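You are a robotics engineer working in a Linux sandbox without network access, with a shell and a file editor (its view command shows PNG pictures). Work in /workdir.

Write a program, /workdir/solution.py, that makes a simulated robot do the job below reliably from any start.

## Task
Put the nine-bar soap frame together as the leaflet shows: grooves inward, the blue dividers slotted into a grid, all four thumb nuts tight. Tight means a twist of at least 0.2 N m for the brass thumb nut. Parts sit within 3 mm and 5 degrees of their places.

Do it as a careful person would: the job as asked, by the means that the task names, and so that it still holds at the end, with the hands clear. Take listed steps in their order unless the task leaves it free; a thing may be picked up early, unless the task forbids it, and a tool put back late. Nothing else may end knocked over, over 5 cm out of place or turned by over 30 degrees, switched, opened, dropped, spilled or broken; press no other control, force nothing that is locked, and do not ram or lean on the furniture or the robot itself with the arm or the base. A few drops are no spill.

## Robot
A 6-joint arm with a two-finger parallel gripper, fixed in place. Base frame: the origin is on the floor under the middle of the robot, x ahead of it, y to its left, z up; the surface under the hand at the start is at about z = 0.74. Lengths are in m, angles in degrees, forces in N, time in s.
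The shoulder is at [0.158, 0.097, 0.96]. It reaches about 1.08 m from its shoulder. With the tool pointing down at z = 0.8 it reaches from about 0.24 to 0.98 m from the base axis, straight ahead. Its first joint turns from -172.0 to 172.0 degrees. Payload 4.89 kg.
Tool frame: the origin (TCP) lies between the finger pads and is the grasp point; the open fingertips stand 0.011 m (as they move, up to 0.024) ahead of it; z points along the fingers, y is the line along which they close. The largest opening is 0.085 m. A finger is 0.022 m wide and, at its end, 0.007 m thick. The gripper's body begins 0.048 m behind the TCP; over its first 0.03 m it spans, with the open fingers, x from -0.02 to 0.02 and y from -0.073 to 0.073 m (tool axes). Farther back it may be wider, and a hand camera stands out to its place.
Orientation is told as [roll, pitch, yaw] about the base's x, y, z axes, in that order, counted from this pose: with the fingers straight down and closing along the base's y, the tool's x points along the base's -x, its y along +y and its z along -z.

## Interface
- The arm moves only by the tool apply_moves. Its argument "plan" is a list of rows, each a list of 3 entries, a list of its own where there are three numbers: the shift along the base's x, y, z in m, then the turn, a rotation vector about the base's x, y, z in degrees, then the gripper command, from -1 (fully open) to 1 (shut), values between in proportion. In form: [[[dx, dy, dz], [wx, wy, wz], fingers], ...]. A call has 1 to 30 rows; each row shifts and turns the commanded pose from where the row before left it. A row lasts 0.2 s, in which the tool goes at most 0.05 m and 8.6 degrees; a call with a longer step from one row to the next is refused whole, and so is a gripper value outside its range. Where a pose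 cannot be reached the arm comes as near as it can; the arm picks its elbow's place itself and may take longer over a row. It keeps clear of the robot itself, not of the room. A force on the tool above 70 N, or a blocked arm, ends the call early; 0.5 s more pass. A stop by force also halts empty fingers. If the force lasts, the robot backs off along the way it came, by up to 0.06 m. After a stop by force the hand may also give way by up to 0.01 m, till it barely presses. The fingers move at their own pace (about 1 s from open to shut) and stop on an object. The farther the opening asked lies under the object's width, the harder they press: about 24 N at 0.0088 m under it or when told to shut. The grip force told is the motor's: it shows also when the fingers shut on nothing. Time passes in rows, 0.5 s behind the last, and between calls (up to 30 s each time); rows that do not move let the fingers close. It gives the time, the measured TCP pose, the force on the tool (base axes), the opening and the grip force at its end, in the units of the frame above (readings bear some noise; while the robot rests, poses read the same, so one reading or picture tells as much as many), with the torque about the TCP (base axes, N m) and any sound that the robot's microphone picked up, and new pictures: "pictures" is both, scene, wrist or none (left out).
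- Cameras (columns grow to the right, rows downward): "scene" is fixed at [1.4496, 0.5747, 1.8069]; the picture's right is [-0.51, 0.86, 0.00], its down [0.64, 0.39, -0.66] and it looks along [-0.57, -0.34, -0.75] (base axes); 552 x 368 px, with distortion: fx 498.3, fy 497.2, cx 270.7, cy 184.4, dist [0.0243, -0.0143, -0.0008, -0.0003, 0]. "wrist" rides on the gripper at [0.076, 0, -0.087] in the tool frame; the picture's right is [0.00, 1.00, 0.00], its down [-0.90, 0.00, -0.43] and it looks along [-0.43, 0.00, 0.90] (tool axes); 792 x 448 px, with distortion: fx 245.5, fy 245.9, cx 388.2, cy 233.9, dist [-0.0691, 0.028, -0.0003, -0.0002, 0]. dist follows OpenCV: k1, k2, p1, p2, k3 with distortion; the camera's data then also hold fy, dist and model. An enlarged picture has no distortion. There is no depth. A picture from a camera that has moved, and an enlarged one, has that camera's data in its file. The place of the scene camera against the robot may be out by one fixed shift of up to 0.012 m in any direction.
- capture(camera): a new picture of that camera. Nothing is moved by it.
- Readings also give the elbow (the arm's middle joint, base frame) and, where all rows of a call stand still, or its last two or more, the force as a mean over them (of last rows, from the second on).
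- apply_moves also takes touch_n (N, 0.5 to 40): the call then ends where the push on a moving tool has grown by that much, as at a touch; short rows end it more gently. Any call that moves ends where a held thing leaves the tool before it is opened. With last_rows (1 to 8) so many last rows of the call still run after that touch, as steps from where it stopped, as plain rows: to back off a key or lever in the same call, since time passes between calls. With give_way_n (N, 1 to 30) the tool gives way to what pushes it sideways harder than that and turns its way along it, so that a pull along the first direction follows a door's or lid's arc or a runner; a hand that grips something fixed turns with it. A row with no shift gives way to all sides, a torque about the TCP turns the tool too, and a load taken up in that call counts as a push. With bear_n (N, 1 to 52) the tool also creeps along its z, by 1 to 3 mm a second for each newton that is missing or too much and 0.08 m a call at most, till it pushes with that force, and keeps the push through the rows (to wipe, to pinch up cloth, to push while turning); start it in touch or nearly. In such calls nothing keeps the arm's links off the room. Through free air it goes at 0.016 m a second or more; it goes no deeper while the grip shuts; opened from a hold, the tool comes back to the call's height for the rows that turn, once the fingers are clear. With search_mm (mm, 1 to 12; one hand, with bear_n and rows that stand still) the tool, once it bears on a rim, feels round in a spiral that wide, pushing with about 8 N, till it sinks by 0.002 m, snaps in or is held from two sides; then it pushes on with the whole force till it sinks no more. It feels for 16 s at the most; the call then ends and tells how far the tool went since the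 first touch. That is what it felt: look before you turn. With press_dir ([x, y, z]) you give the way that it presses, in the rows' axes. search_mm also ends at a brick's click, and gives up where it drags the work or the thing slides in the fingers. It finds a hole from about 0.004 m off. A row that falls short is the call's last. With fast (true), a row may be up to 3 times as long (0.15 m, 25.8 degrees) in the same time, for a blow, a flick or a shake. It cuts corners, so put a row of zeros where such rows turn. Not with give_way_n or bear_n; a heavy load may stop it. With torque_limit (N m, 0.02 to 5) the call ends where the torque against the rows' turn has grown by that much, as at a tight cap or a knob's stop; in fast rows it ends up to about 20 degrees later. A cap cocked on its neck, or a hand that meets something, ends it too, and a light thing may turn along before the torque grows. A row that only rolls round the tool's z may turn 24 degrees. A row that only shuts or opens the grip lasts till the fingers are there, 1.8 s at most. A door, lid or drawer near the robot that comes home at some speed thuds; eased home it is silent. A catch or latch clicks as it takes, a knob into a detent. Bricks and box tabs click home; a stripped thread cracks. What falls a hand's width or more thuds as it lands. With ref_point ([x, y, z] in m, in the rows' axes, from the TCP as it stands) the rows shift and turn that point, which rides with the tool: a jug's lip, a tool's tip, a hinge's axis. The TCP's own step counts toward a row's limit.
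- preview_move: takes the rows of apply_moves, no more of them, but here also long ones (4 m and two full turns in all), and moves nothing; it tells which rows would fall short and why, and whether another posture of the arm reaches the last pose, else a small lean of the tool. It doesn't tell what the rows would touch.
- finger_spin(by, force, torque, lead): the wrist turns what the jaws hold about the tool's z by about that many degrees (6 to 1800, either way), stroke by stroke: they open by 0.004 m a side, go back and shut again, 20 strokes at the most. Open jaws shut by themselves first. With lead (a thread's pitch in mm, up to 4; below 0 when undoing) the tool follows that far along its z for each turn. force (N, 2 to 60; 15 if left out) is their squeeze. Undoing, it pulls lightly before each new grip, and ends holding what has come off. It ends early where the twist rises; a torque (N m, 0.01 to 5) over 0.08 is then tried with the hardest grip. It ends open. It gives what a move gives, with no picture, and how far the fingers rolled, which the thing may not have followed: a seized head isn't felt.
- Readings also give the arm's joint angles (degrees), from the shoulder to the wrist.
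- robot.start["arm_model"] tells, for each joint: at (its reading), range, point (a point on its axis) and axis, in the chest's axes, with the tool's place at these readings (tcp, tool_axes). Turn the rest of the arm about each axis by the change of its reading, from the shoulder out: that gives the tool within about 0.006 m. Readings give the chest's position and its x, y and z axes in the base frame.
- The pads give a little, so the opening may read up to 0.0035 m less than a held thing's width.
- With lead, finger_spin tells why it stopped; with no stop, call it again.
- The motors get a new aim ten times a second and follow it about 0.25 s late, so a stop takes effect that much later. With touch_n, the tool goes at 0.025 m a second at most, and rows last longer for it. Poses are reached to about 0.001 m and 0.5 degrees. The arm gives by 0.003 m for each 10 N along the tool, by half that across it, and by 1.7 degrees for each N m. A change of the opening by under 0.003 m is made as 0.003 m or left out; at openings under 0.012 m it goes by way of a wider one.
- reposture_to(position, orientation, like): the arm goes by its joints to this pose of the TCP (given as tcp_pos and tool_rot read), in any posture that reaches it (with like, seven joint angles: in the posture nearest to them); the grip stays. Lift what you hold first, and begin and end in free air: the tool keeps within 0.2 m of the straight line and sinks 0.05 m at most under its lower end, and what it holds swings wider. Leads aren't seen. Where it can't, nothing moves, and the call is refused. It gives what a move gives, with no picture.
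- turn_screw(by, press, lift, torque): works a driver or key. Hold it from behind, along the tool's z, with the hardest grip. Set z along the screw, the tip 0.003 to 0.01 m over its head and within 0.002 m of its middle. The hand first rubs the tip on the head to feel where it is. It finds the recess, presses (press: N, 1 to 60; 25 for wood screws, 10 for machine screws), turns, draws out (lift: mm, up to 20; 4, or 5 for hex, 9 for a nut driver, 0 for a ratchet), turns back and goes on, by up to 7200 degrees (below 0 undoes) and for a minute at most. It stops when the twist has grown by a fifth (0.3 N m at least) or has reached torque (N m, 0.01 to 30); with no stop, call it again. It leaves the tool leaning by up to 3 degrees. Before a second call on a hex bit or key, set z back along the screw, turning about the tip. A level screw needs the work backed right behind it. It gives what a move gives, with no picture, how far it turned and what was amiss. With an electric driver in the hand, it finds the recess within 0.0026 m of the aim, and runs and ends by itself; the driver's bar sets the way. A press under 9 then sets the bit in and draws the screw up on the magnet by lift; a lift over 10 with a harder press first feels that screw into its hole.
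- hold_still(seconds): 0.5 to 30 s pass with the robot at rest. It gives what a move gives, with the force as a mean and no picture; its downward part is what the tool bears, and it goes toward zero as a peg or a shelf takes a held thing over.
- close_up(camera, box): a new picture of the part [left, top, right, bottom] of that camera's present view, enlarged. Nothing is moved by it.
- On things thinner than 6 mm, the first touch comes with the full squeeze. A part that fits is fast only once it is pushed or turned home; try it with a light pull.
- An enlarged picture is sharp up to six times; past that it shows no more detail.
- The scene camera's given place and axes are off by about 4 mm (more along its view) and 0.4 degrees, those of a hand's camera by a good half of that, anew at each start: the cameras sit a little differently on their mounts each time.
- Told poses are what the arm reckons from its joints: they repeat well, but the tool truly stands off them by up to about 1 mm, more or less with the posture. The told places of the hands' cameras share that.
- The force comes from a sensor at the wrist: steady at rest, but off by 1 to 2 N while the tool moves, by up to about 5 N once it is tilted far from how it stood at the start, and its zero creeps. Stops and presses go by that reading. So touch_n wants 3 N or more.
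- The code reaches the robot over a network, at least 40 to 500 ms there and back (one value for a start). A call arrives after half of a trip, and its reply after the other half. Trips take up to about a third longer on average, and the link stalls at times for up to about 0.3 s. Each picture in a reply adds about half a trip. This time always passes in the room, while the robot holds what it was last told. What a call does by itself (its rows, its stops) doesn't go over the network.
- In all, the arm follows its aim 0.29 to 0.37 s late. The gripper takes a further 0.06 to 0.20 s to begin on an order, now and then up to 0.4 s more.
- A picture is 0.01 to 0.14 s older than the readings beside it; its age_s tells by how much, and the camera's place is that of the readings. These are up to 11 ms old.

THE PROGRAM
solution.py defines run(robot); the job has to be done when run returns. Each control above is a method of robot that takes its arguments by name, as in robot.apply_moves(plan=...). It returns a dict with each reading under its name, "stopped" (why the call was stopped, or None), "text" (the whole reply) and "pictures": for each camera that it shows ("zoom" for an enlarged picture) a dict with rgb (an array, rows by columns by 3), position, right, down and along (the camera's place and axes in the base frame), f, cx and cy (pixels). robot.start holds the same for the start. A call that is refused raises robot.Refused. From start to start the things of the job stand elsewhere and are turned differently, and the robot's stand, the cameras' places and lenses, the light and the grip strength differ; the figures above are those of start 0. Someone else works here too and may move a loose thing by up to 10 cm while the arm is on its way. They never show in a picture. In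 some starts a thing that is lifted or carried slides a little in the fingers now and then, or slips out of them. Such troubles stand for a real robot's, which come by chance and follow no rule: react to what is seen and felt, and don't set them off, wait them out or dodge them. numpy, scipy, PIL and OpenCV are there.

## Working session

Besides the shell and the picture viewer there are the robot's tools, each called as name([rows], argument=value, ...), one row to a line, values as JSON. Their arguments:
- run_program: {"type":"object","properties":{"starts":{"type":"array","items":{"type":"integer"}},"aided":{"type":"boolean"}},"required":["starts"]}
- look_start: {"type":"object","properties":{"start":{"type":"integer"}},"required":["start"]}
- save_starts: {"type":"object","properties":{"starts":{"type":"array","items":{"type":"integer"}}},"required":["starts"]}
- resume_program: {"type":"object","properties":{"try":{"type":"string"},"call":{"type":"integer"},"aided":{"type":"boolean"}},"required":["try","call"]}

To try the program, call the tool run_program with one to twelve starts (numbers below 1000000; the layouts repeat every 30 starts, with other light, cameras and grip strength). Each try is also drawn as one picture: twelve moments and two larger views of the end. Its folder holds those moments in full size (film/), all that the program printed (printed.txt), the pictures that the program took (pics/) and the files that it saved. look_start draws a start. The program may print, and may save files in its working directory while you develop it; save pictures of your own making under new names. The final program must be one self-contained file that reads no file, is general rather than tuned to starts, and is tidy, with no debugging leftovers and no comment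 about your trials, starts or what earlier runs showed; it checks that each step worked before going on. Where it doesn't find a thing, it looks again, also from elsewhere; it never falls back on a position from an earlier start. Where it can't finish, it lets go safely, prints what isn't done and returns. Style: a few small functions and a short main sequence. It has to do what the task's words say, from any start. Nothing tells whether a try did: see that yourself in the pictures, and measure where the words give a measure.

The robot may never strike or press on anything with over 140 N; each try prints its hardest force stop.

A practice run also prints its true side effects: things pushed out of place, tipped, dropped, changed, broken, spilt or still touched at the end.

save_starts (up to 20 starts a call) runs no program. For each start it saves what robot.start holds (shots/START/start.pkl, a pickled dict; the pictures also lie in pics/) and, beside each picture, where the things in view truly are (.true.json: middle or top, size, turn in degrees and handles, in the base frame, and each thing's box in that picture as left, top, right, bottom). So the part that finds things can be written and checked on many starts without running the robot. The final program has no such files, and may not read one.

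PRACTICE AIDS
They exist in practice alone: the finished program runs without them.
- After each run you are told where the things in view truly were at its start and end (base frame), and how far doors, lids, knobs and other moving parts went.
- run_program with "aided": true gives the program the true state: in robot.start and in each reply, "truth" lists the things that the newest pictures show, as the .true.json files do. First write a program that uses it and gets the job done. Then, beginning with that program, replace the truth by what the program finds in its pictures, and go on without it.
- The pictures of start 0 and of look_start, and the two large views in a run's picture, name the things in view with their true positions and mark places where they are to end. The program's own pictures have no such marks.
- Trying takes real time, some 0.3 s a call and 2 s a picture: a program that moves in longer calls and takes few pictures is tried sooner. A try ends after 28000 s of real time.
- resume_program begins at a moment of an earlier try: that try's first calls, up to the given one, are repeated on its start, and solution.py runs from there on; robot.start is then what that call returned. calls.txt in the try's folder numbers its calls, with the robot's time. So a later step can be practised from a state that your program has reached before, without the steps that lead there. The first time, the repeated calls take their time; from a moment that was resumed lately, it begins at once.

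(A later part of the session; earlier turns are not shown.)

```bash
cd /workdir/dev; cat p7_bench.py
```

```text
# ---------------------------------------------------------------- what lies on the table

ON_TABLE = (5, 5, 0.01, 0.01, 0.01, 3)
ANY_WAY = (2, 2, 3, 1, 2, 1)
MATCH = 0.4


class Trouble(Exception):
    """A step did not work."""


def best_way_round(views, part, others=(), reach=4 * MM):
    """Fits a part that stands on the table; a wall is tried with its grooves to either side."""
    ways = [Part(part.shape, part.pose @ level(0, 0, 0, yaw)) for yaw in ((0, 180) if part.shape in WALLS else (0,))]
    matches = [fit(views, [way], ON_TABLE, reach, others) for way in ways]
    part.pose = ways[np.argmax(matches)].pose
    return max(matches)


def mottle(view, base):
    """How uneven the picture is where the base's plain dark top would be."""
    shades = from_above(view, carry(base.pose, grid_about((0, 0), 0.08, 0.01, 0))).mean(axis=-1)
    return shades.std() / shades.mean()


def soap_points(views, centre, others):
    """Points on top of the pink soap bars that lie about the kit."""
    top = grid_about(centre, 0.6, 4 * MM, TABLE_Z + SOAP_HEIGHT * MM)
    pink, other = False, False
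    for view, points in product(views, (top, top - (SOAP_HEIGHT - 5) * MM * UP)):
        colours, shown = from_above(view, points), view.shows(points, others)
        is_pink = colours @ np.float32(PINK) > 0.07 * colours.sum(axis=-1) + 5
        pink, other = pink | (shown & is_pink & (points is top)), other | (shown & ~is_pink)
    return top[pink & ~other]


def find_leaflet(views, base):
    """The leaflet's face, which leans back from its foot beside the base, in a list; or an empty list."""
    found = []
    for side in (0, 180):
        spot = base.pose @ level(0, 0, 0, side) @ pose((0, 0.28, 0))
        found += search(views, LEAFLET_FOOT, place_of(spot), 0.15, 3 * MM, others=[base.box()],
                        yaws=yaw_of(spot) + np.arange(-16, 17), most=1)
    found.sort(key=lambda hit: -hit[0])
    note('leaflet', [(round(float(f[0]), 2), show(f[1].pose @ pose((0, .0965, 0)))) for f in found])  #DBG
    face = pose(turn=(LEAFLET_SLOPE, 0, 0)) @ pose((0, LEAFLET.size[1] * MM / 2, 0))
    return [Part(LEAFLET, foot.pose @ face) for _, foot in found[:1]]


class Bench:
    """The base, the parts fitted to it, the parts that wait, and what else stands in the way."""

    def __init__(self, robot):
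        self.arm = Arm(robot)
        self.eye = Eye(self.arm)
        self.base, self.fitted, self.loose, self.held = None, [], [], None
        self.leaflet, self.soap = [], np.zeros((0, 3))

    @property
    def frame(self):
        return [self.base, *self.fitted]

    def free_seats(self, shape):
        return [seat for seat in shape.seats if not any(part.seat is seat for part in self.fitted)]

    def waiting(self, shape):
        return [part for part in self.loose if part.shape is shape]

    def missing(self, shape):
        in_hand = self.held is not None and self.held.shape is shape
        return len(self.free_seats(shape)) - len(self.waiting(shape)) - in_hand

    def boxes(self, but=None):
        return [part.box() for part in self.frame + self.loose if part is not but]

    def obstacles(self, but=None):
        studs = [(x * MM, y * MM, z * MM) for x, y in STUDS for z in range(2, STUD_HEIGHT + 1, 3)]
        tops = [part.top() for part in self.frame + self.loose + self.leaflet if part is not but]
        return cKDTree(np.vstack([self.soap, carry(self.base.pose, studs), *tops]))

    def travel(self, goal):
        """Goes up to a safe height, across, and down to the goal."""
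        arm = self.arm
        height = max(TRAVEL_Z, min(arm.aim[2, 3], goal[2, 3]))
        corners = [arm.within_reach(moved(tool, (height - tool[2, 3]) * UP))
                   for tool in (arm.aim, goal) if tool[2, 3] < height - MM]
        if stopped := arm.move(*corners, goal):
            raise Trouble(f"the arm was stopped on its way: {stopped}")

    def look(self, points=None):
        """A picture from the hand, in which what it holds counts as blocking the view."""
        view = self.eye.look(points)
        if self.held:
            view.blockers.append(Part(self.held.shape, self.arm.tool @ self.held.grip).box())
        return view

    def looks_from(self, stations, z, points=None):
        """Pictures from over these stations (x, y and the hand's yaw, along the base's axes)."""
        swing = self.arm.posture(hand_down(place_of(self.base.pose), 0)).swing
        base = level(*place_of(self.base.pose), swing + wrapped(yaw_of(self.base.pose) - swing, 180))
        if self.arm.posture(self.arm.aim).roll > 0:
            stations = stations[::-1]
        views = []
        for x, y, yaw in stations:
            self.travel(self.arm.within_reach(hand_down((*carry(base, (x, y, 0))[:2], z), yaw_of(base) + yaw)))
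            views.append(self.look(points))
        return views

    def overview(self, x=0.0, y=0.0):
        return self.looks_from([(x, y, 90), (x, y, 0), (x, y, -90)], OVER_LEAFLET_Z)

    def frame_points(self):
        return self.base.corners(5, (0, STUD_HEIGHT))

    def find_base(self):
        """Finds the base in the scene's picture, and then from above. Returns the views from above, or None."""
        scene = View(self.arm.robot.capture(camera="scene")["pictures"]["scene"])
        hits = search([scene], BASE, self.arm.shoulder + (0.25, 0, 0), 0.9, 6 * MM)
        guesses = [part for _, part in sorted(hits, key=lambda hit: mottle(scene, hit[1]) - hit[0])]
        for self.base in ([self.base] if self.base else []) + guesses:
            views = self.overview()
            for _, self.base in search(views[-1:], BASE, place_of(self.base.pose), 0.13, 3 * MM, most=1):
                if fit(views[-1:], [self.base], (5, 5, 5, 0.01, 0.01, 3), 5 * MM) > MATCH:
                    self.base.pose[2, 3] = TABLE_Z + BASE.rest * MM
                    return views
        return None

    def calibrate(self, high):
        """Fits the mount of the hand's camera to these views of the base and to closer ones."""
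        low = self.looks_from([(0.04, 0, 90), (-0.02, 0, 0), (-0.04, 0, -90)], TRAVEL_Z, self.frame_points())
        for reach in (8 * MM, 2 * MM):
            fit(high + low, [self.base], ON_TABLE, reach, calibrate=True)
        match = min(fit([view], [Part(BASE, self.base.pose)], [0.1] * 6) for view in high + low)
        note('calibrated', round(match, 2), show(self.base.pose), change_of(low[0].mount))  #DBG
        self.eye.mount = low[0].mount if match > 0.25 else np.eye(4)
        return match > 0.25

    def survey(self):
        """Finds the base, calibrates the hand's camera on it, and finds all the rest."""
        for _ in range(3):
            self.arm.rise_to(OVER_LEAFLET_Z)
            if (views := self.find_base()) and self.calibrate(views):
                self.leaflet = find_leaflet(views, self.base)
                return self.take_stock(views)
        raise Trouble("the frame's base was not found")

    def take_stock(self, overview):
        """Finds the loose parts anew. While some are missing it also looks from all round the base."""
        self.loose = []
        for station in [None, (0.25, 0), (-0.25, 0), (0, 0.2), (0, -0.2)]:
            views = self.overview(*station) if station else overview
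            for shape in KIT:
                self.find_loose(views, shape)
            if not any(self.missing(shape) > (shape in DIVIDERS and bool(self.waiting(shape))) for shape in KIT):
                break
        self.soap = soap_points(overview, place_of(self.base.pose), self.boxes())

    def find_loose(self, views, shape):
        """Adds the parts of this shape that the views show and that aren't known yet."""
        if (missing := self.missing(shape)) <= 0:
            return
        centre, screen, found = place_of(self.eye.tool_in(views[0])), [part.box() for part in self.leaflet], []
        for score, part in search(views, shape, centre, 0.48, 2 * MM, others=screen, most=14):
            if all(other.box().distance(part.top(10)).min() > 2 * MM for other in self.fitted + self.loose):
                found.append((score + best_way_round(views, part, self.boxes()), part))
        found.sort(key=lambda hit: -hit[0])
        note('search', shape.name, [(round(float(score), 2), show(part.pose)) for score, part in found[:missing + 1]])  #DBG
        self.loose += [part for score, part in found[:missing] if score > (1.0 if shape is LONG_WALL else 1.33)]

    def refit_frame(self, views):
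        """Follows the frame as a whole and then each part in its play. Tells whether it is still there."""
        before = self.base.pose  #DBG
        match = fit(views, self.frame, (3, 3, 0.5, 0.02, 0.02, 1), 3 * MM, [part.box() for part in self.loose])
        note('frame', round(match, 2), change_of(inverse(before) @ self.base.pose))  #DBG
        for part in self.fitted if match > MATCH else ():
            before = part.pose  #DBG
            fit(views, [part], (0.5, 0.5, 0.05, 0.01, 0.01, 0.2), 1.5 * MM, self.boxes(but=part))
            note('   ', part.shape.name, change_of(inverse(before) @ part.pose)[[0, 1, 5]], change_of(inverse(self.base.pose @ part.seat) @ part.pose)[[0, 1, 2, 5]])  #DBG
        return match > MATCH

    def shift_frame(self, motion):
        for part in self.frame:
            part.pose = motion @ part.pose

    def find_frame(self, views):
        """Follows the frame to where it now stands, even if it has been moved."""
        mark = (self.fitted or [self.base])[0]
        last = mark.pose
        if self.refit_frame(views):
            return
        for _, guess in search(views, mark.shape, place_of(last), 0.15, 3 * MM, z=last[2, 3],
                               yaws=yaw_of(last) + np.arange(-45, 46)):
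            self.shift_frame(guess.pose @ inverse(mark.pose))
            if self.refit_frame(views):
                return
        self.shift_frame(last @ inverse(mark.pose))
        raise Trouble("the frame is not to be seen")

    def seat_pose(self, shape, seat):
        """Where a part belongs: its ends follow the grooves of the walls as these really stand."""
        place = self.base.pose @ seat
        guides = [part for part in self.fitted if part.shape is (END_WALL if shape is LONG_DIVIDER else LONG_WALL)]
        if shape in (LONG_WALL, NUT):
            return place
        ends = []
        for end in carry(place, [(side * shape.size[0] * MM / 2, 0, 0) for side in (-1, 1)]):
            guide = min(guides, key=lambda part: part.box().distance(end))
            ends.append(carry(guide.pose @ inverse(self.base.pose @ guide.seat), end))
        x, y, _ = ends[1] - ends[0]
        return level(*np.mean(ends, axis=0)[:2], place[2, 3], np.degrees(np.arctan2(y, x)))
```

```bash
cd /workdir/dev; cat p8_job.py
```

```text
# ---------------------------------------------------------------- taking a part

def descend(arm, distance, step, touch, sway=0.0):
    """Lowers the tool till it has gone this far or touches, circling by sway. Returns how far it went."""
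    start = arm.tool[2, 3]
    first = arm.tool  #DBG
    drops = np.linspace(0, max(distance, 0), int(max(distance, 0) / step) + 2)[1:]
    poses = [moved(arm.aim, (sway * np.cos(k), sway * np.sin(k), -drop)) for k, drop in enumerate(drops)]
    stopped = arm.follow(poses + 2 * [moved(arm.aim, -drops[-1] * UP)], touch_n=touch)
    note('  descend %.1f of %.1f' % ((start - arm.tool[2, 3]) / MM, distance / MM), arm.reply['stopped'] and arm.reply['stopped'][:18], arm.reply['ft_force'], arm.reply['wrist_torque'], change_of(inverse(first) @ arm.tool))  #DBG
    return start - arm.tool[2, 3]


def holds(arm, part):
    return -4 < arm.width / MM - part.shape.size[1] < 2.5 and arm.width > 1 * MM


def measure_grip(bench):
    """Fits the held part to the hand's picture. Returns how far it had turned in the fingers, in degrees.

    The camera lies in the plane of a held divider, and so cannot tell its slant.
    """
    arm, part = bench.arm, bench.held
    if not holds(arm, part):
        raise Trouble(f"the {part.shape.name} is no longer in the hand")
    before, top = part.grip, carry(part.grip, Part(part.shape, np.eye(4)).corners(0, (0, -15)))
    view = bench.eye.look(carry(arm.tool, np.maximum(top, (-0.02, -1, -1))))
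    tool, best = bench.eye.tool_in(view), 0.0
    for sink, slant in [(0, 0), *(product((0, 8), (0, -4, 4, -8, 8)) if part.shape in WALLS else [(6, 0)])]:
        trial = Part(part.shape, tool @ pose((0, 0, sink * MM), (0, slant, 0)) @ before)
        match = fit([view], [trial], (3, 1, 5, 0.3, 0.05 if part.shape in DIVIDERS else 3, 0.5), 4 * MM)
        if match > best:
            best, part.grip = match, inverse(tool) @ trial.pose
        if best > 0.8:
            break
    note('grip', round(best, 2), change_of(inverse(before) @ part.grip), 'now', place_of(part.grip) / MM, 'width %.1f' % (arm.width / MM))  #DBG
    return tilt_of(inverse(before) @ part.grip)


def aligned(grip, shape):
    """The pose in the tool's frame that shut fingers give a part: centred, and flat between the pads."""
    if shape is NUT:
        up = unit(grip[:3, 2] * (1, 0, 1))
        along = unit(np.cross((0, -1, 0), up))
    else:
        along = unit(grip[:3, 0] * (1, 0, 1))
        up = np.cross(along, (0, np.sign(grip[1, 1]), 0))
    matrix = pose(place_of(grip) * (1, 0, 1))
    matrix[:3, :3] = np.column_stack([along, np.cross(up, along), up])
    return matrix


def ways_to_seat(bench, shape, grip):
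    """The free seats at which the arm can hold a part so gripped, each with the grip as it applies."""
    turns = (0,) if shape in WALLS else (0, 180) if shape in DIVIDERS else range(0, 360, 15)
    ways = []
    for seat, turn in product(bench.free_seats(shape), turns):
        turned = grip @ level(0, 0, 0, turn)
        postures = [bench.arm.posture(moved(bench.base.pose @ seat, rise * UP) @ inverse(turned))
                    for rise in (0, (shape.entry + 20) * MM)]
        if all(posture.is_possible() for posture in postures):
            ways.append((abs(postures[0].roll), seat, turned))
    return [way[1:] for way in sorted(ways, key=lambda way: way[0])]


def plan(bench, part):
    """The best grasp for a loose part. One that the arm can't bring to a seat is second choice."""
    def surcharge(tool):
        return 0 if ways_to_seat(bench, part.shape, aligned(inverse(tool) @ part.pose, part.shape)) else 12

    return best_grasp(bench.arm, grasps_of(part), bench.obstacles(but=part), surcharge)


def approach(bench, part, grasp):
    """Brings the hand over a loose part and looks at it from there. Returns the grasp, made exact."""
    bench.arm.opening = grasp.opening
    bench.travel(grasp.backed(LIFT))
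    before = part.pose
    match = best_way_round([bench.look(part.corners(15))], part, bench.boxes(but=part))
    note('approach', part.shape.name, grasp.choice, 'room %.0f cost %.0f' % (grasp.room, grasp.cost), round(match, 2), show(part.pose), change_of(inverse(before) @ part.pose)[[0, 1, 5]])  #DBG
    if match < MATCH:
        raise Trouble(f"the {part.shape.name} is no longer where it was seen")
    turn = wrapped(yaw_of(part.pose) - yaw_of(before), 180) * (part.shape is not NUT)
    motion = level(*place_of(part.pose), turn) @ pose(-place_of(before))
    return Grasp(motion @ grasp.tool, grasp.opening, grasp.cost)


def pick(bench, shape):
    """Grasps and lifts the loose part of this shape that is easiest to get at."""
    arm = bench.arm
    if not bench.waiting(shape):
        bench.take_stock(bench.overview())
    plans = [(grasp, part) for part in bench.waiting(shape) if (grasp := plan(bench, part))]
    if not plans:
        raise Trouble(f"no {shape.name} is to be seen within reach")
    grasp, part = min(plans, key=lambda plan: plan[0].cost)
    grasp = approach(bench, part, grasp)
    arm.settle(grasp.backed(0.045), (0.6, 0.3, 1.0, 0.3, 0.3, 0.2))
    blocked = arm.move(arm.aim @ pose((0, 0, 0.045)), step=4 * MM, touch_n=6)
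    if not blocked:
        arm.set_opening(0)
    note('  closed', blocked, arm.width, arm.reply['gripper_force'], arm.reply['ft_force'], arm.reply['wrist_torque'])  #DBG
    if blocked or not holds(arm, part):
        arm.set_opening(grasp.opening)
        arm.move(grasp.backed(LIFT))
        raise Trouble(f"the fingers did not get hold of the {shape.name}")
    part.home, part.grip = part.pose, aligned(inverse(arm.tool) @ part.pose, shape)
    bench.loose.remove(part)
    bench.held = part
    arm.move(moved(arm.aim, 0.02 * UP), grasp.backed(LIFT), step=0.01)
    note('  lifted', arm.width, arm.reply['stopped'], arm.reply['ft_force'], arm.reply['wrist_torque'])  #DBG
    measure_grip(bench)


def let_go(bench):
    arm, part = bench.arm, bench.held
    arm.set_opening((part.shape.size[1] + 11) * MM)
    arm.move(arm.aim @ pose((0, 0, -0.04)), step=0.01)
    bench.held = None


def set_down(bench, spots):
    """Stands the held part on one of these spots, at best so that the hand can take it either way round."""
    arm, part = bench.arm, bench.held
    choices = [Grasp(spot @ inverse(part.grip), (part.shape.size[1] + 11) * MM, 0) for spot in spots]
    choice = best_grasp(arm, choices, bench.obstacles(), lambda tool: abs(abs(arm.posture(tool).roll) - 90) / 50)
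    if not choice:
        raise Trouble(f"there is no room to set the {part.shape.name} down")
    bench.travel(moved(choice.tool, 0.015 * UP))
    descend(arm, 0.03, 1 * MM, 5)
    if not holds(arm, part):
        raise Trouble(f"the {part.shape.name} is no longer in the hand")
    part.pose = choice.tool @ part.grip
    let_go(bench)
    bench.loose.append(part)


def spots_on_base(bench, shape):
    return [bench.base.pose @ level(0, 0, shape.size[2] * MM, yaw) for yaw in (20, -20, 160, -160)]


# ---------------------------------------------------------------- fitting a part

def level_in_hand(bench):
    """Presses the held divider on top of a wall, which sets it square in the fingers."""
    arm, part = bench.arm, bench.held
    height = part.shape.size[2] * MM
    spots = [wall.pose @ level(0, -2 * MM, height, yaw) for wall in bench.fitted for yaw in (0, 180)
             if wall.shape in WALLS and wall.shape.size[0] > part.shape.size[0]]
    spot = max(spots, key=lambda spot: arm.posture(moved(spot, 0.07 * UP) @ inverse(part.grip)).ease())
    bench.travel(moved(spot, 0.07 * UP) @ inverse(part.grip))
    descend(arm, 0.085, 1.5 * MM, 7)
    part.grip = inverse(arm.tool) @ spot
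    note('levelled', place_of(part.grip) / MM)  #DBG
    measure_grip(bench)


def hover(bench, seat, height):
    """Holds the part exactly this high over its seat."""
    arm, part = bench.arm, bench.held
    bench.travel(moved(bench.seat_pose(part.shape, seat), (height + 0.01) * UP) @ inverse(part.grip))
    measure_grip(bench)
    if not bench.refit_frame([bench.look(bench.frame_points())]):
        raise Trouble("the frame is no longer where it was seen")
    arm.settle(moved(bench.seat_pose(part.shape, seat), height * UP) @ inverse(part.grip))


def lower_wall(bench, seat, sway):
    """Lowers the held wall into its seat, unless it catches at the entry. Tells whether it went in."""
    arm, depth = bench.arm, (bench.held.shape.entry + 5) * MM
    hover(bench, seat, depth)
    gone = descend(arm, 11 * MM, 0.5 * MM if sway else 1 * MM, 8 if sway else 4, sway)
    if gone < 9 * MM or measure_grip(bench) > 1.5:
        return False
    gone += descend(arm, depth - gone - 5 * MM, 2.5 * MM, 8)
    gone += descend(arm, depth - gone + 2 * MM, 1 * MM, 5)
    if gone < depth - 2 * MM:
        arm.press(10)
    return True


def lower_divider(bench, seat, sway):
    """Lowers the held divider into its seat. One that catches turns in the fingers and stops short."""
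    arm, depth = bench.arm, (bench.held.shape.entry + 10) * MM
    if sway:
        level_in_hand(bench)
    hover(bench, seat, depth)
    gone = descend(arm, depth - 40 * MM, 0.7 * MM if sway else 1.5 * MM, 8, sway)
    gone += descend(arm, depth - gone - 10 * MM, 2.5 * MM, 8)
    gone += descend(arm, depth - gone + 4 * MM, 1 * MM, 6)
    return gone > depth - 9 * MM


def lower_nut(bench, seat, sway):
    """Lowers the held nut over its stud, onto the start of the thread. Tells whether it got there."""
    depth = (NUT.entry + 5 - THREAD) * MM
    hover(bench, seat, depth + THREAD * MM)
    return descend(bench.arm, depth + 2 * MM, 0.5 * MM if sway else 1 * MM, 5, sway) > depth - 2.5 * MM


def insert(bench, seat):
    """Lowers the held part into its seat; where it catches, it is lifted and felt in, circling ever wider."""
    arm, part = bench.arm, bench.held
    lower = lower_wall if part.shape in WALLS else lower_divider if part.shape in DIVIDERS else lower_nut
    for sway in (0, 1.0, 1.5, 2.0):
        if lower(bench, seat, sway * MM) and holds(arm, part):
            part.pose = bench.seat_pose(part.shape, seat)
            return
        arm.rise_to(TRAVEL_Z + 0.03, step=0.005)
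    raise Trouble(f"the {part.shape.name} does not go into its place")


def draw_within_reach(bench):
    """Slides the frame nearer, by the end wall in the hand, if the arm could not stand over all the studs."""
    arm = bench.arm
    over_studs = [hand_down(carry(bench.base.pose @ seat, 0.045 * UP), 0) for seat in NUT.seats]
    shortfall = 10 * MM - min(arm.posture(tool).slack for tool in over_studs)
    if shortfall > 0:
        along, start = bench.base.pose[:3, 0], place_of(arm.tool)
        arm.move(moved(arm.aim, along * np.sign(along @ (arm.shoulder - start)) * (1.1 * shortfall + 3 * MM)), step=2 * MM)
        note('dragged', shortfall, place_of(arm.tool) - start, arm.reply['ft_force'], arm.reply['stopped'])  #DBG
        motion = pose((place_of(arm.tool) - start) * (1, 1, 0))
        bench.shift_frame(motion)
        bench.held.pose = motion @ bench.held.pose


def screw_down(bench, nut):
    """Runs a nut that stands on its stud down the thread, till it is tight."""
    arm, top = bench.arm, place_of(nut.pose)
    yaw = arm.posture(hand_down(top, 0)).swing + 75
    arm.opening = 0.04
    bench.travel(hand_down(top + 0.04 * UP, yaw))
    for height in (18, 15, 14, 14, 14):
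        arm.settle(hand_down(top + height * MM * UP, yaw), (0.4, 0.4, 1.0, 0.3, 0.3, 5))
        if arm.spin(1800, TIGHT):
            arm.spin(60, TIGHT + 0.1)
            arm.move(moved(arm.aim, 0.04 * UP), step=0.01)
            return
    raise Trouble("a thumb nut does not get tight")


def is_plain(part):
    """Tells whether a held wall is gripped square and near its middle."""
    x, _, z = place_of(part.grip) / MM
    return abs(x) < 20 and -16 < z < 0 and tilt_of(part.grip) < 4


def install(bench, shape):
    """Takes a part and fits it. A wall that is awkwardly held is first stood on the base and taken anew."""
    for _ in range(4):
        if not bench.held:
            pick(bench, shape)
        part = bench.held
        ways = ways_to_seat(bench, shape, part.grip)
        if ways and (shape not in WALLS or is_plain(part)):
            break
        set_down(bench, spots_on_base(bench, shape) if shape in WALLS else [part.home])
    else:
        raise Trouble(f"no good grip on the {shape.name}")
    seat, part.grip = ways[0]
    insert(bench, seat)
    if shape is END_WALL:
        draw_within_reach(bench)
    let_go(bench)
    part.seat = seat
    bench.fitted.append(part)
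    if shape is NUT:
        screw_down(bench, part)


# ---------------------------------------------------------------- checking the work

def sits_home(bench, part, views):
    """Tells whether the views show a fitted part down in its seat."""
    seen = Part(part.shape, part.pose)
    match = fit(views, [seen], ANY_WAY, 4 * MM, bench.boxes(but=part))
    ends = carry(inverse(bench.base.pose @ part.seat) @ seen.pose, [(side * part.shape.size[0] * MM / 2, 0, 0) for side in (-1, 1)])
    note('check', part.shape.name, round(match, 2), change_of(inverse(bench.base.pose @ part.seat) @ seen.pose), ends[:, 2] / MM)  #DBG
    return match > MATCH and ends[:, 2].max() < 2 * MM


def press_home(bench, part):
    """Presses on both ends of a fitted wall or divider. Returns how high over its seat each was felt."""
    arm, heights = bench.arm, []
    arm.opening = 0
    for side in (-1, 1):
        spot = carry(bench.base.pose @ part.seat, (side * 0.36 * part.shape.size[0] * MM, 0, 0))
        swing = arm.posture(hand_down(spot, 0)).swing
        tool = hand_down(spot + fingertip(0) * MM * UP, swing + wrapped(yaw_of(part.pose) + 90 - swing, 180))
        bench.travel(moved(tool, 0.05 * UP))
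        descend(arm, 0.06, 2 * MM, 15)
        heights.append(arm.tool[2, 3] - tool[2, 3])
    note('pressed', part.shape.name, np.array(heights) / MM)  #DBG
    return np.array(heights)


def inspect(bench):
    """Looks at the frame from both sides, and sets right what does not sit home."""
    bench.arm.opening = 0
    views = bench.looks_from([(0.05, 0.03, 90), (-0.05, -0.03, -90)], 0.96, bench.frame_points())
    bench.find_frame(views)
    for part in [part for part in bench.fitted if not sits_home(bench, part, views)]:
        if part.shape is NUT:
            screw_down(bench, part)
            continue
        heights = press_home(bench, part)
        if heights.max() < -5 * MM:
            bench.fitted.remove(part)
        if np.abs(heights).max() > 2.5 * MM:
            raise Trouble(f"a {part.shape.name} does not sit in its place")


def start_afresh(bench):
    """After a trouble: looks anew where the frame and the loose parts stand."""
    if bench.held and not holds(bench.arm, bench.held):
        bench.held = None
    views = bench.overview()
    bench.find_frame(views)
    bench.take_stock(views)


def complete(bench, shape):
    """One step of the leaflet: fits all parts of this shape and checks them."""
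    for attempt in range(6):
        try:
            if attempt:
                start_afresh(bench)
            while bench.free_seats(shape):
                install(bench, shape)
            return inspect(bench)
        except Trouble as trouble:
            print("Trouble:", trouble)
            note('TROUBLE', trouble)  #DBG
    raise Trouble(f"the {shape.name}s are not all in place")


def withdraw(bench):
    """Puts down what the hand still holds, and takes the hand up and out of the way."""
    part = bench.held
    if part and holds(bench.arm, part):
        try:
            set_down(bench, spots_on_base(bench, part.shape) if part.shape in WALLS else [part.home])
        except Trouble as trouble:
            print("Trouble:", trouble)
    bench.arm.rise_to(1.0)


def run(robot):
    bench = Bench(robot)
    steps = list(KIT)
    try:
        bench.survey()
        while steps:
            complete(bench, steps[0])
            del steps[0]
        print("The frame is together, and all four thumb nuts are tight.")
    except (Trouble, robot.Refused) as trouble:
        print(f"Stopped: {trouble}. Not done: the", ", ".join(f"{shape.name}s" for shape in steps))
    withdraw(bench)
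```

```bash
cd /workdir/dev; cat build.py lib.py x_log.py fake.py t1.py; cat ../lg.sh ../pic_at.py ../slides.py ../truthlib.py; cat ../summ.txt | head -40; ls ../runs | tail -30
```

```text
import glob,sys,os
d=os.path.dirname(os.path.abspath(__file__))
src=''.join(open(f).read() for f in sorted(glob.glob(d+'/p[0-9]*.py'))).rstrip('\n')+'\n'
if len(sys.argv)==1: src=''.join(l for l in src.splitlines(True) if '#DBG' not in l)
for extra in sys.argv[1:]: src+='\n\n'+open(os.path.join(d,extra)).read()
compile(src,'solution.py','exec')
open(d+'/../solution.py','w').write(src); print(len(src.splitlines()),'lines')
import glob,os
_d=os.path.dirname(os.path.abspath(__file__))
exec(''.join(open(f).read() for f in sorted(glob.glob(_d+'/p[0-9]*.py'))))
from pic import load,save,rect,ax
def overlay(view,parts,others=(),sc=2,reach=0.7*MM):
    im=cv2.resize(view.image.astype(np.uint8),None,fx=sc,fy=sc,interpolation=cv2.INTER_CUBIC)
    for p in parts:
        oth=[*others,*(o.box() for o in parts if o is not p)]
        _,px,_=seen_edges(view,p,oth)
        if len(px)==0: continue
        m,w,*_=edge_equations(view,p,oth,reach)
        for q,ww in zip(px,w):
            cv2.circle(im,tuple(np.round(((q+.5)*sc-.5)*16).astype(int)),20,(0,255,0) if ww>.2 else (255,0,0),-1,cv2.LINE_AA,4)
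    return im
def show(T): return '%s yaw %.2f rp %s'%(np.round(place_of(T)*1000,2),yaw_of(T),np.round(turn_of(level(0,0,0,-yaw_of(T))@T)[:2],2))
def rectv(v,T,axes,xr,yr,ppm,grid=5):
    xs=np.arange(xr[0],xr[1],1/ppm); ys=np.arange(yr[0],yr[1],1/ppm)
    P=carry(T,xs[None,:,None]*np.array(axes[0])/1000+ys[:,None,None]*np.array(axes[1])/1000)
    uv=v.pixels(P).astype(np.float32)
    im=cv2.remap(v.image.astype(np.uint8),uv[...,0],uv[...,1],cv2.INTER_CUBIC)
    for x in range(int(np.ceil(xr[0]/grid))*grid,int(xr[1]),grid):
        u=int(round((x-xr[0])*ppm)); cv2.line(im,(u,0),(u,8),(255,0,0),1); cv2.putText(im,str(x),(u-8,20),0,.35,(255,0,0),1)
    for y in range(int(np.ceil(yr[0]/grid))*grid,int(yr[1]),grid):
        u=int(round((y-yr[0])*ppm)); cv2.line(im,(0,u),(8,u),(255,0,0),1); cv2.putText(im,str(y),(10,u+4),0,.35,(255,0,0),1)
    return im
np.set_printoptions(precision=2,suppress=True,linewidth=200)
def note(*a): print(*a)
SEAT=np.eye(4); SEAT[:3,:3]=Rotation.from_matrix(np.array([[0,1,0],[-.9,0,-.43],[-.43,0,.9]]).T).as_matrix(); SEAT[:3,3]=(.076,0,-.087)
def runviews(run,nums,opening=.03):
    fs=sorted(glob.glob(_d+f'/../runs/{run}/pics/*zoom.png'))
    vs=[View(load(fs[k])) for k in nums]
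    for v in vs: v.blockers=hand_blocks(v.told@inverse(SEAT),opening)
    return vs
def savem(ims,path='/workdir/pics/m.png',cols=2):
    h=max(i.shape[0] for i in ims); w=max(i.shape[1] for i in ims); rows=-(-len(ims)//cols)
    out=np.zeros((rows*h,cols*w,3),np.uint8)
    for k,i in enumerate(ims): out[k//cols*h:k//cols*h+i.shape[0],k%cols*w:k%cols*w+i.shape[1]]=i
    cv2.imwrite(path,out[...,::-1])
import time as _time
np.set_printoptions(precision=2, suppress=True, linewidth=200, legacy='1.25')
_log = open('log.txt', 'w'); _calls = open('replies.txt', 'w'); _n = [0]
def note(*a): print('[%d]' % _n[0], *a, file=_log, flush=True)
def show(T): return '%s yaw %.2f' % (np.round(place_of(T) * 1000, 1), yaw_of(T))
class _Logged:
    def __init__(self, robot):
        self._r = robot; self.start = robot.start; self.Refused = robot.Refused; self._last = robot.start; self._known = []; self._truth(robot.start, True)
    def _truth(self, r, quiet=False):
        th = r.get('truth')
        if not th: return
        th = th if isinstance(th, list) else th['things']; l = self._last
        R = Rotation.from_euler('xyz', l['tool_rot'], degrees=True).as_matrix() @ np.diag([-1, 1, -1])
        for t in th:
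            c = np.array(t['centre']); rel = (c - l['tcp_pos']) @ R * 1000
            if l['gripper_force'] > 5 and l['grip_width'] > .001 and np.linalg.norm(rel) < 70 and abs(rel[1]) < 4 and 'base' not in t['name']:
                note('  TRUE held', t['name'], 'top', np.round(rel - (0, 0, t['size'][2] * 500), 0), 'tilt', t['tilt'], 'tool', l['tool_rot'], 'z', t['foot_top_z'])
            elif not any(k[0] == t['name'] and np.linalg.norm(k[1] - c) < .003 for k in self._known):
                self._known.append((t['name'], c))
                if not quiet: note('  TRUE new', t['name'], t['centre'], t['yaw'], 'tilt', t['tilt'], t['foot_top_z'])
    def __getattr__(self, name):
        def call(**k):
            r = getattr(self._r, name)(**k); _n[0] += 1
            print('[%d]' % _n[0], name, {a: b for a, b in k.items() if a != 'plan'}, len(k.get('plan', ())), 'cpu %.0f' % _time.process_time(), r['text'].replace('\n', ' | '), file=_calls, flush=True)
            if 'tcp_pos' in r: self._last = r
            if r.get('stopped') and 'as much as was asked' not in r['stopped'] and name != 'finger_spin': note('STOP', r['stopped'][:160], r.get('tcp_pos'), r.get('grip_width'))
            if 'sound' in r['text'].lower() or 'thud' in r['text']: note('SOUND', [x for x in r['text'].split('\n') if 'sound' in x.lower() or 'thud' in x])
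            self._truth(r)
            return r
        return call
_run = run
def run(robot): _run(_Logged(robot))
import sys; sys.path.insert(0,'..')
import lib; from lib import *; from truthlib import *
from multiprocessing import Pool
NAMES={'long wall':LONG_WALL,'end wall':END_WALL,'long divider strip':LONG_DIVIDER,'short divider strip':SHORT_DIVIDER,'brass thumb nut':NUT,'frame base':BASE}
LEAF={1:(.759,-.294,173),4:(.789,-.287,173),6:(.788,-.346,-179),7:(.829,-.302,-176),9:(.884,-.478,180)}
class Fake:
    class Refused(Exception): pass
    def __init__(s,k):
        s.start=start(k); s.r=dict(s.start); s.T=Arm(s).tool; s.t=0; s.worst={}; s.bench=None; s.calls=0
    def reply(s,stopped=None,**k):
        s.calls+=1
        return dict(tcp_pos=place_of(s.T).copy(),tool_rot=Rotation.from_matrix((s.T@POINTING_DOWN)[:3,:3]).as_euler('xyz',degrees=True),grip_width=s.w,stopped=stopped,gripper_force=0,ft_force=0,wrist_torque=0,**k)
    def rec(s,key,v,tag):
        if v<s.worst.get(key,(9,))[0]: s.worst[key]=(v,tag)
    def apply_moves(s,plan,**o):
        assert 1<=len(plan)<=30
        b=s.bench; fn=[f.name for f in __import__('traceback').extract_stack()]; tag=[f for f in fn if f in('approach','pick','hover','set_down','inspect','screw_down','survey','press_home','level_in_hand','lower_wall','lower_divider','lower_nut','let_go','withdraw','start_afresh','complete')][-1]
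        for sh,tu,g in plan:
            assert np.linalg.norm(sh)<=.05 and np.linalg.norm(tu)<=8.6,(sh,tu)
            s.T=moved(s.T,sh,tu); s.t+=.2
            s.w=.0425*(1-g)
            if g==1 and (b.held or tag=='pick'): s.w=(b.held.shape if b.held else s.shape).size[1]*MM
            p=b.arm.posture(s.T); s.rec('slack',p.slack,tag); s.rec('roll',(172-abs(p.roll))/1000,tag)
            pts=carry(s.T,hand_points(s.w))
            if s.leaf:
                s.rec('leaf',s.leaf.distance(pts).min(),tag); s.rec('leaflink',s.leaf.distance(p.links).min()-LINK_RADIUS,tag)
            if b.held:
                h=Part(b.held.shape,s.T@b.held.grip); hp=h.corners(0,(0,-h.shape.size[2])); hp=np.vstack([through([hp[i],hp[j]],.01) for i,j in((1,5),(3,7),(1,3),(5,7))])
                if s.leaf: s.rec('leafheld',s.leaf.distance(hp).min(),tag+' '+h.shape.name)
                for o_ in b.loose: s.rec('held-loose',o_.box().distance(hp).min(),tag+' '+h.shape.name)
                if 'travel' in fn:
                    for o_ in b.fitted: s.rec('held-fitted',o_.box().distance(hp).min(),tag+' '+h.shape.name)
            if 'travel' in fn:
                for o_ in b.loose+b.fitted: s.rec('hand',o_.box().distance(pts).min(),tag)
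        s.t+=.9
        return s.reply()
    def finger_spin(s,**k): s.w=.039; return s.reply('rose to the torque asked',**{'fingers rolled':0,'strokes':0})
    def capture(s,camera): return s.start
    def close_up(s,camera,box):
        assert box[2]>box[0] and box[3]>box[1] and min(box)>=0 and box[2]<=792 and box[3]<=448,box
        c=s.T@s.bench.eye.seat; s.t+=.3
        return {'pictures':{'zoom':dict(rgb=np.zeros((8,8,3)),position=c[:3,3],right=c[:3,0],down=c[:3,1],along=c[:3,2],f=300,cx=4,cy=4)}}
def job(k):
    th=things(k); R=Fake(k); out=[]
    def parts(shape): return [Part(shape,level(*t['centre'][:2],TABLE_Z+shape.rest*MM,t['yaw'])) for t in th if NAMES.get(t['name']) is shape]
    L=[(*t['centre'][:2],t['yaw']) for t in th if t['name']=='leaflet'] or ([LEAF[k]] if k in LEAF else [])
    face=pose(turn=(LEAFLET_SLOPE,0,0))@pose((0,LEAFLET.size[1]*MM/2,0))
    leaf=[Part(LEAFLET,level(x,y,TABLE_Z,yaw)@pose((0,-.0965,0))@face) for x,y,yaw in L]; R.leaf=leaf[0].box() if leaf else None
    lib.fit=lambda *a,**k:1.0; lib.mottle=lambda *a:0; lib.find_leaflet=lambda *a:leaf; lib.soap_points=lambda *a:np.zeros((0,3))
    lib.search=lambda views,shape,*a,**k:[(1,p) for p in parts(shape)]
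    def note(*a):
        if a[0]=='approach': out.append('%s%s'%(a[1][0]+a[1].split()[1][0],'' if not any(a[2][1:]) or 'div' in a[1] and not a[2][3] else str(a[2][1:])+a[3]))
        if a[0] in('dragged','TROUBLE'): out.append(str(a[:2]))
    lib.note=note; lib.print=lambda *a:None if 'together' in a[0] else out.append(' '.join(map(str,a))[:80])
    B=lib.Bench; pk=lib.pick
    def bench(r): R.bench=B(r); R.w=.03; return R.bench
    def pick(b,shape): R.shape=shape; pk(b,shape)
    lib.Bench=bench; lib.pick=pick
    try: lib.run(R)
    finally: lib.Bench=B; lib.pick=pk
    return '%d t=%.0f n=%d %s\n      %s'%(k,R.t,R.calls,' '.join(out),' '.join('%s %.0f(%s)'%(a,v/MM,t) for a,(v,t) in R.worst.items() if v<{'slack':.003,'roll':.002}.get(a,.008)))
if __name__=='__main__':
    for o in Pool(2).imap(job,[int(a) for a in sys.argv[1:]] or range(30)): print(o.rstrip(),flush=True)
from lib import *
import re,json
def zoomcalls(run):
    return [int(l.split()[0]) for l in open(f'../runs/{run}/calls.txt') if 'close_up' in l]
def tool_at(run,n):
    for l in open(f'../runs/{run}/replies.txt'):
        k=int(l[1:l.index(']')])
        if k>n: break
        m=re.search(r'tcp_pos: (\[.*?\]) \| tool_rot: (\[.*?\])',l)
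        if m: p,r=eval(m.group(1)),eval(m.group(2))
    return pose(p,Rotation.from_euler('xyz',r,degrees=True).as_rotvec(degrees=True))@POINTING_DOWN
def view_at(run,n,opening=.003):
    v=runviews(run,[zoomcalls(run).index(n)],opening)[0]
    m=re.search(r'calibrated .* yaw \S+ \[(.*?)\]',open(f'../runs/{run}/log.txt').read())
    v.mount=nudge(np.array(m.group(1).split(),float)); t=tool_at(run,n)
    v.told=moved(v.told,place_of(t)-place_of(v.told@inverse(SEAT))); v.blockers=hand_blocks(v.told@inverse(SEAT),opening)
    return v,v.told@inverse(SEAT)
if __name__=='__main__':
  ims=[]
  for run in ['020_start0','020_start16','015_start19']:
    shape=None
    for l in open(f'../runs/{run}/log.txt'):
        if ' take ' in l: shape=LONG_DIVIDER if 'long div' in l else SHORT_DIVIDER if 'short div' in l else None
        if ' grip ' in l and shape:
            n=int(l[1:l.index(']')]); v,t=view_at(run,n)
            g=pose((-.015 if shape is LONG_DIVIDER else 0,0,-.008))@POINTING_DOWN
            p=Part(shape,t@g); m=fit([v],[p],(3,1,5,.3,.05,.5),4*MM)
            print(run,n,shape.name,round(m,2),place_of(inverse(t)@p.pose)/MM, change_of(inverse(g)@inverse(t)@p.pose)[3:])
            if n in (158,162,183,214): ims.append(overlay(v,[p],sc=2)[:,500:1100])
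  savem(ims,cols=4)
#!/bin/bash
# lg.sh run [from-call] [to-call] [width] : compact log
f=$(ls -d /workdir/runs/$1/ | head -1)log.txt
awk -v a=${2:-0} -v b=${3:-99999} '{n=substr($1,2)+0; if(n>=a&&n<=b)print}' $f | grep -v -E "search|^\[[0-9]+\]     |lifted|soap" | sed -E 's/ +/ /g; s/\[ /[/g; s/ \]/]/g' | awk '{k=$0; sub(/^\[[0-9]+\]/,"",k); if(k!=p)print; p=k}' | cut -c1-${4:-170}
import sys,glob
def pic_at(run,n):
    calls=[int(l.split()[0]) for l in open(f'/workdir/runs/{run}/calls.txt') if 'close_up' in l]
    fs=sorted(glob.glob(f'/workdir/runs/{run}/pics/*zoom.png'))
    k=min(i for i,c in enumerate(calls) if c>=n); return fs[k]
if __name__=='__main__':
    print(' '.join(pic_at('023_start'+a.split(':')[0] if '_' not in a else a.split(':')[0],int(a.split(':')[1])) for a in sys.argv[1:]))
import re,sys,glob
for f in sorted(glob.glob(f'runs/{sys.argv[1]}_start*/log.txt')):
    prev=None; out=[]
    for l in open(f):
        m=re.match(r'\[(\d+)\]\s+TRUE held (.*?) top \[(.*?)\] tilt (\d+) tool \[(.*?)\] z \[(.*?)\]',l)
        if 'closed' in l: prev=None
        if m:
            top=[float(x) for x in m.group(3).split()]
            if prev and prev[0]==m.group(2) and max(abs(a-b) for a,b in zip(top,prev[1]))>1.5: out.append(f'[{m.group(1)}] {m.group(2)} {prev[1]}->{top} tilt {m.group(4)}')
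            prev=(m.group(2),top)
    print(f.split('/')[1],*out,sep='\n   ')
import json,pickle,numpy as np
def things(s):
    th={}
    for cam in ('scene','wrist'):
        for t in json.load(open(f'/workdir/shots/{s}/pics/000_{cam}.true.json'))['things']:
            th[(t['name'],tuple(t['centre']))]=t
    return list(th.values())
def start(s): return pickle.load(open(f'/workdir/shots/{s}/start.pkl','rb'))
== start 0 [0.4578, -0.2142, 1.0078] [-0.1, 0.1, 0.0] cam [1.4496 0.5747 1.8069] sh [0.06, 0.0, 0.0] [-0.0001, 0.0001, 0.9601]
   brass thumb nut        [0.446, 0.251, 0.748] [0.026, 0.026, 0.016] 159.0 0
   brass thumb nut        [0.509, 0.245, 0.748] [0.026, 0.026, 0.016] 71.0 0
   brass thumb nut        [0.576, 0.263, 0.748] [0.026, 0.026, 0.016] 24.0 0
   brass thumb nut        [0.743, 0.214, 0.748] [0.026, 0.026, 0.016] -160.0 0
   divider holder         [0.434, 0.087, 0.752] [0.132, 0.14, 0.024] 176.0 0
   end wall               [0.422, -0.074, 0.765] [0.164, 0.015, 0.05] 11.0 0
   end wall               [0.893, -0.103, 0.765] [0.164, 0.015, 0.05] 176.0 0
   frame base             [0.694, 0.068, 0.779] [0.29, 0.2, 0.078] 177.0 0
   leaflet                [0.652, -0.242, 0.873] [0.42, 0.193, 0.265] -179.0 0
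   long divider strip     [0.451, 0.086, 0.78] [0.216, 0.003, 0.064] -94.0 0
   long divider strip     [0.485, 0.083, 0.78] [0.216, 0.003, 0.064] -94.0 0
   long wall              [0.903, 0.129, 0.765] [0.29, 0.02, 0.05] 93.0 0
   long wall              [1.004, 0.155, 0.765] [0.29, 0.02, 0.05] 68.0 0
   short divider strip    [0.384, 0.091, 0.78] [0.162, 0.003, 0.064] -94.0 2
   short divider strip    [0.418, 0.088, 0.78] [0.162, 0.003, 0.064] -94.0 2
== start 1 [0.5507, 0.1032, 1.0633] [-0.1, 0.0, 0.0] cam [1.4501 0.2031 1.4532] sh [0.06, 0.0, 0.0] [0.0002, 0.0001, 0.9599]
   brass thumb nut        [0.562, 0.212, 0.748] [0.026, 0.026, 0.016] 3.0 0
   brass thumb nut        [0.714, 0.209, 0.748] [0.026, 0.026, 0.016] -41.0 0
   brass thumb nut        [0.882, 0.176, 0.748] [0.026, 0.026, 0.016] -16.0 0
   brass thumb nut        [1.059, 0.06, 0.748] [0.026, 0.026, 0.016] -146.0 0
   divider holder         [0.542, 0.043, 0.752] [0.132, 0.14, 0.024] 173.0 0
   end wall               [0.601, -0.104, 0.765] [0.164, 0.015, 0.05] 178.0 0
   end wall               [0.941, -0.14, 0.765] [0.164, 0.015, 0.05] 2.0 0
   frame base             [0.785, 0.023, 0.779] [0.29, 0.2, 0.078] -179.0 0
   long divider strip     [0.559, 0.041, 0.78] [0.216, 0.003, 0.064] -97.0 0
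   long divider strip     [0.593, 0.037, 0.78] [0.216, 0.003, 0.064] -97.0 0
   long wall              [0.974, 0.051, 0.765] [0.29, 0.02, 0.05] 90.0 0
   long wall              [1.131, 0.044, 0.765] [0.29, 0.02, 0.05] 98.0 0
   short divider strip    [0.493, 0.049, 0.78] [0.162, 0.003, 0.064] -97.0 2
   short divider strip    [0.526, 0.045, 0.78] [0.162, 0.003, 0.064] -97.0 2
== start 2 [0.5706, -0.1962, 1.0035] [0.0, 0.0, 0.0] cam [1.3358 0.4662 1.3456] sh [0.06, 0.0, 0.0] [-0.0001, -0.0001, 0.9598]
   brass thumb nut        [0.542, 0.216, 0.748] [0.026, 0.026, 0.016] -71.0 0
   brass thumb nut        [0.727, 0.204, 0.748] [0.026, 0.026, 0.016] 82.0 0
   brass thumb nut        [0.777, -0.102, 0.748] [0.026, 0.026, 0.016] 120.0 0
   brass thumb nut        [0.836, 0.205, 0.748] [0.026, 0.026, 0.016] -143.0 0
   divider holder         [0.479, 0.037, 0.752] [0.132, 0.14, 0.024] -180.0 0
   end wall               [0.609, -0.106, 0.765] [0.164, 0.015, 0.05] 175.0 0
   end wall               [1.072, -0.086, 0.765] [0.164, 0.015, 0.05] 79.0 0
   frame base             [0.728, 0.042, 0.779] [0.29, 0.2, 0.078] 180.0 0
008_start9
009_start19
010_start19
011_start19
012_start19
013_start19
014_start19
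015_start19
016_start19
017_start19
018_start19
019_start19
020_start0
020_start16
020_start2
020_start3
021_start16
022_start0
023_start0
023_start1
023_start10
023_start12
023_start16
023_start18
023_start2
023_start27
023_start3
023_start6
023_start7
023_start9
```

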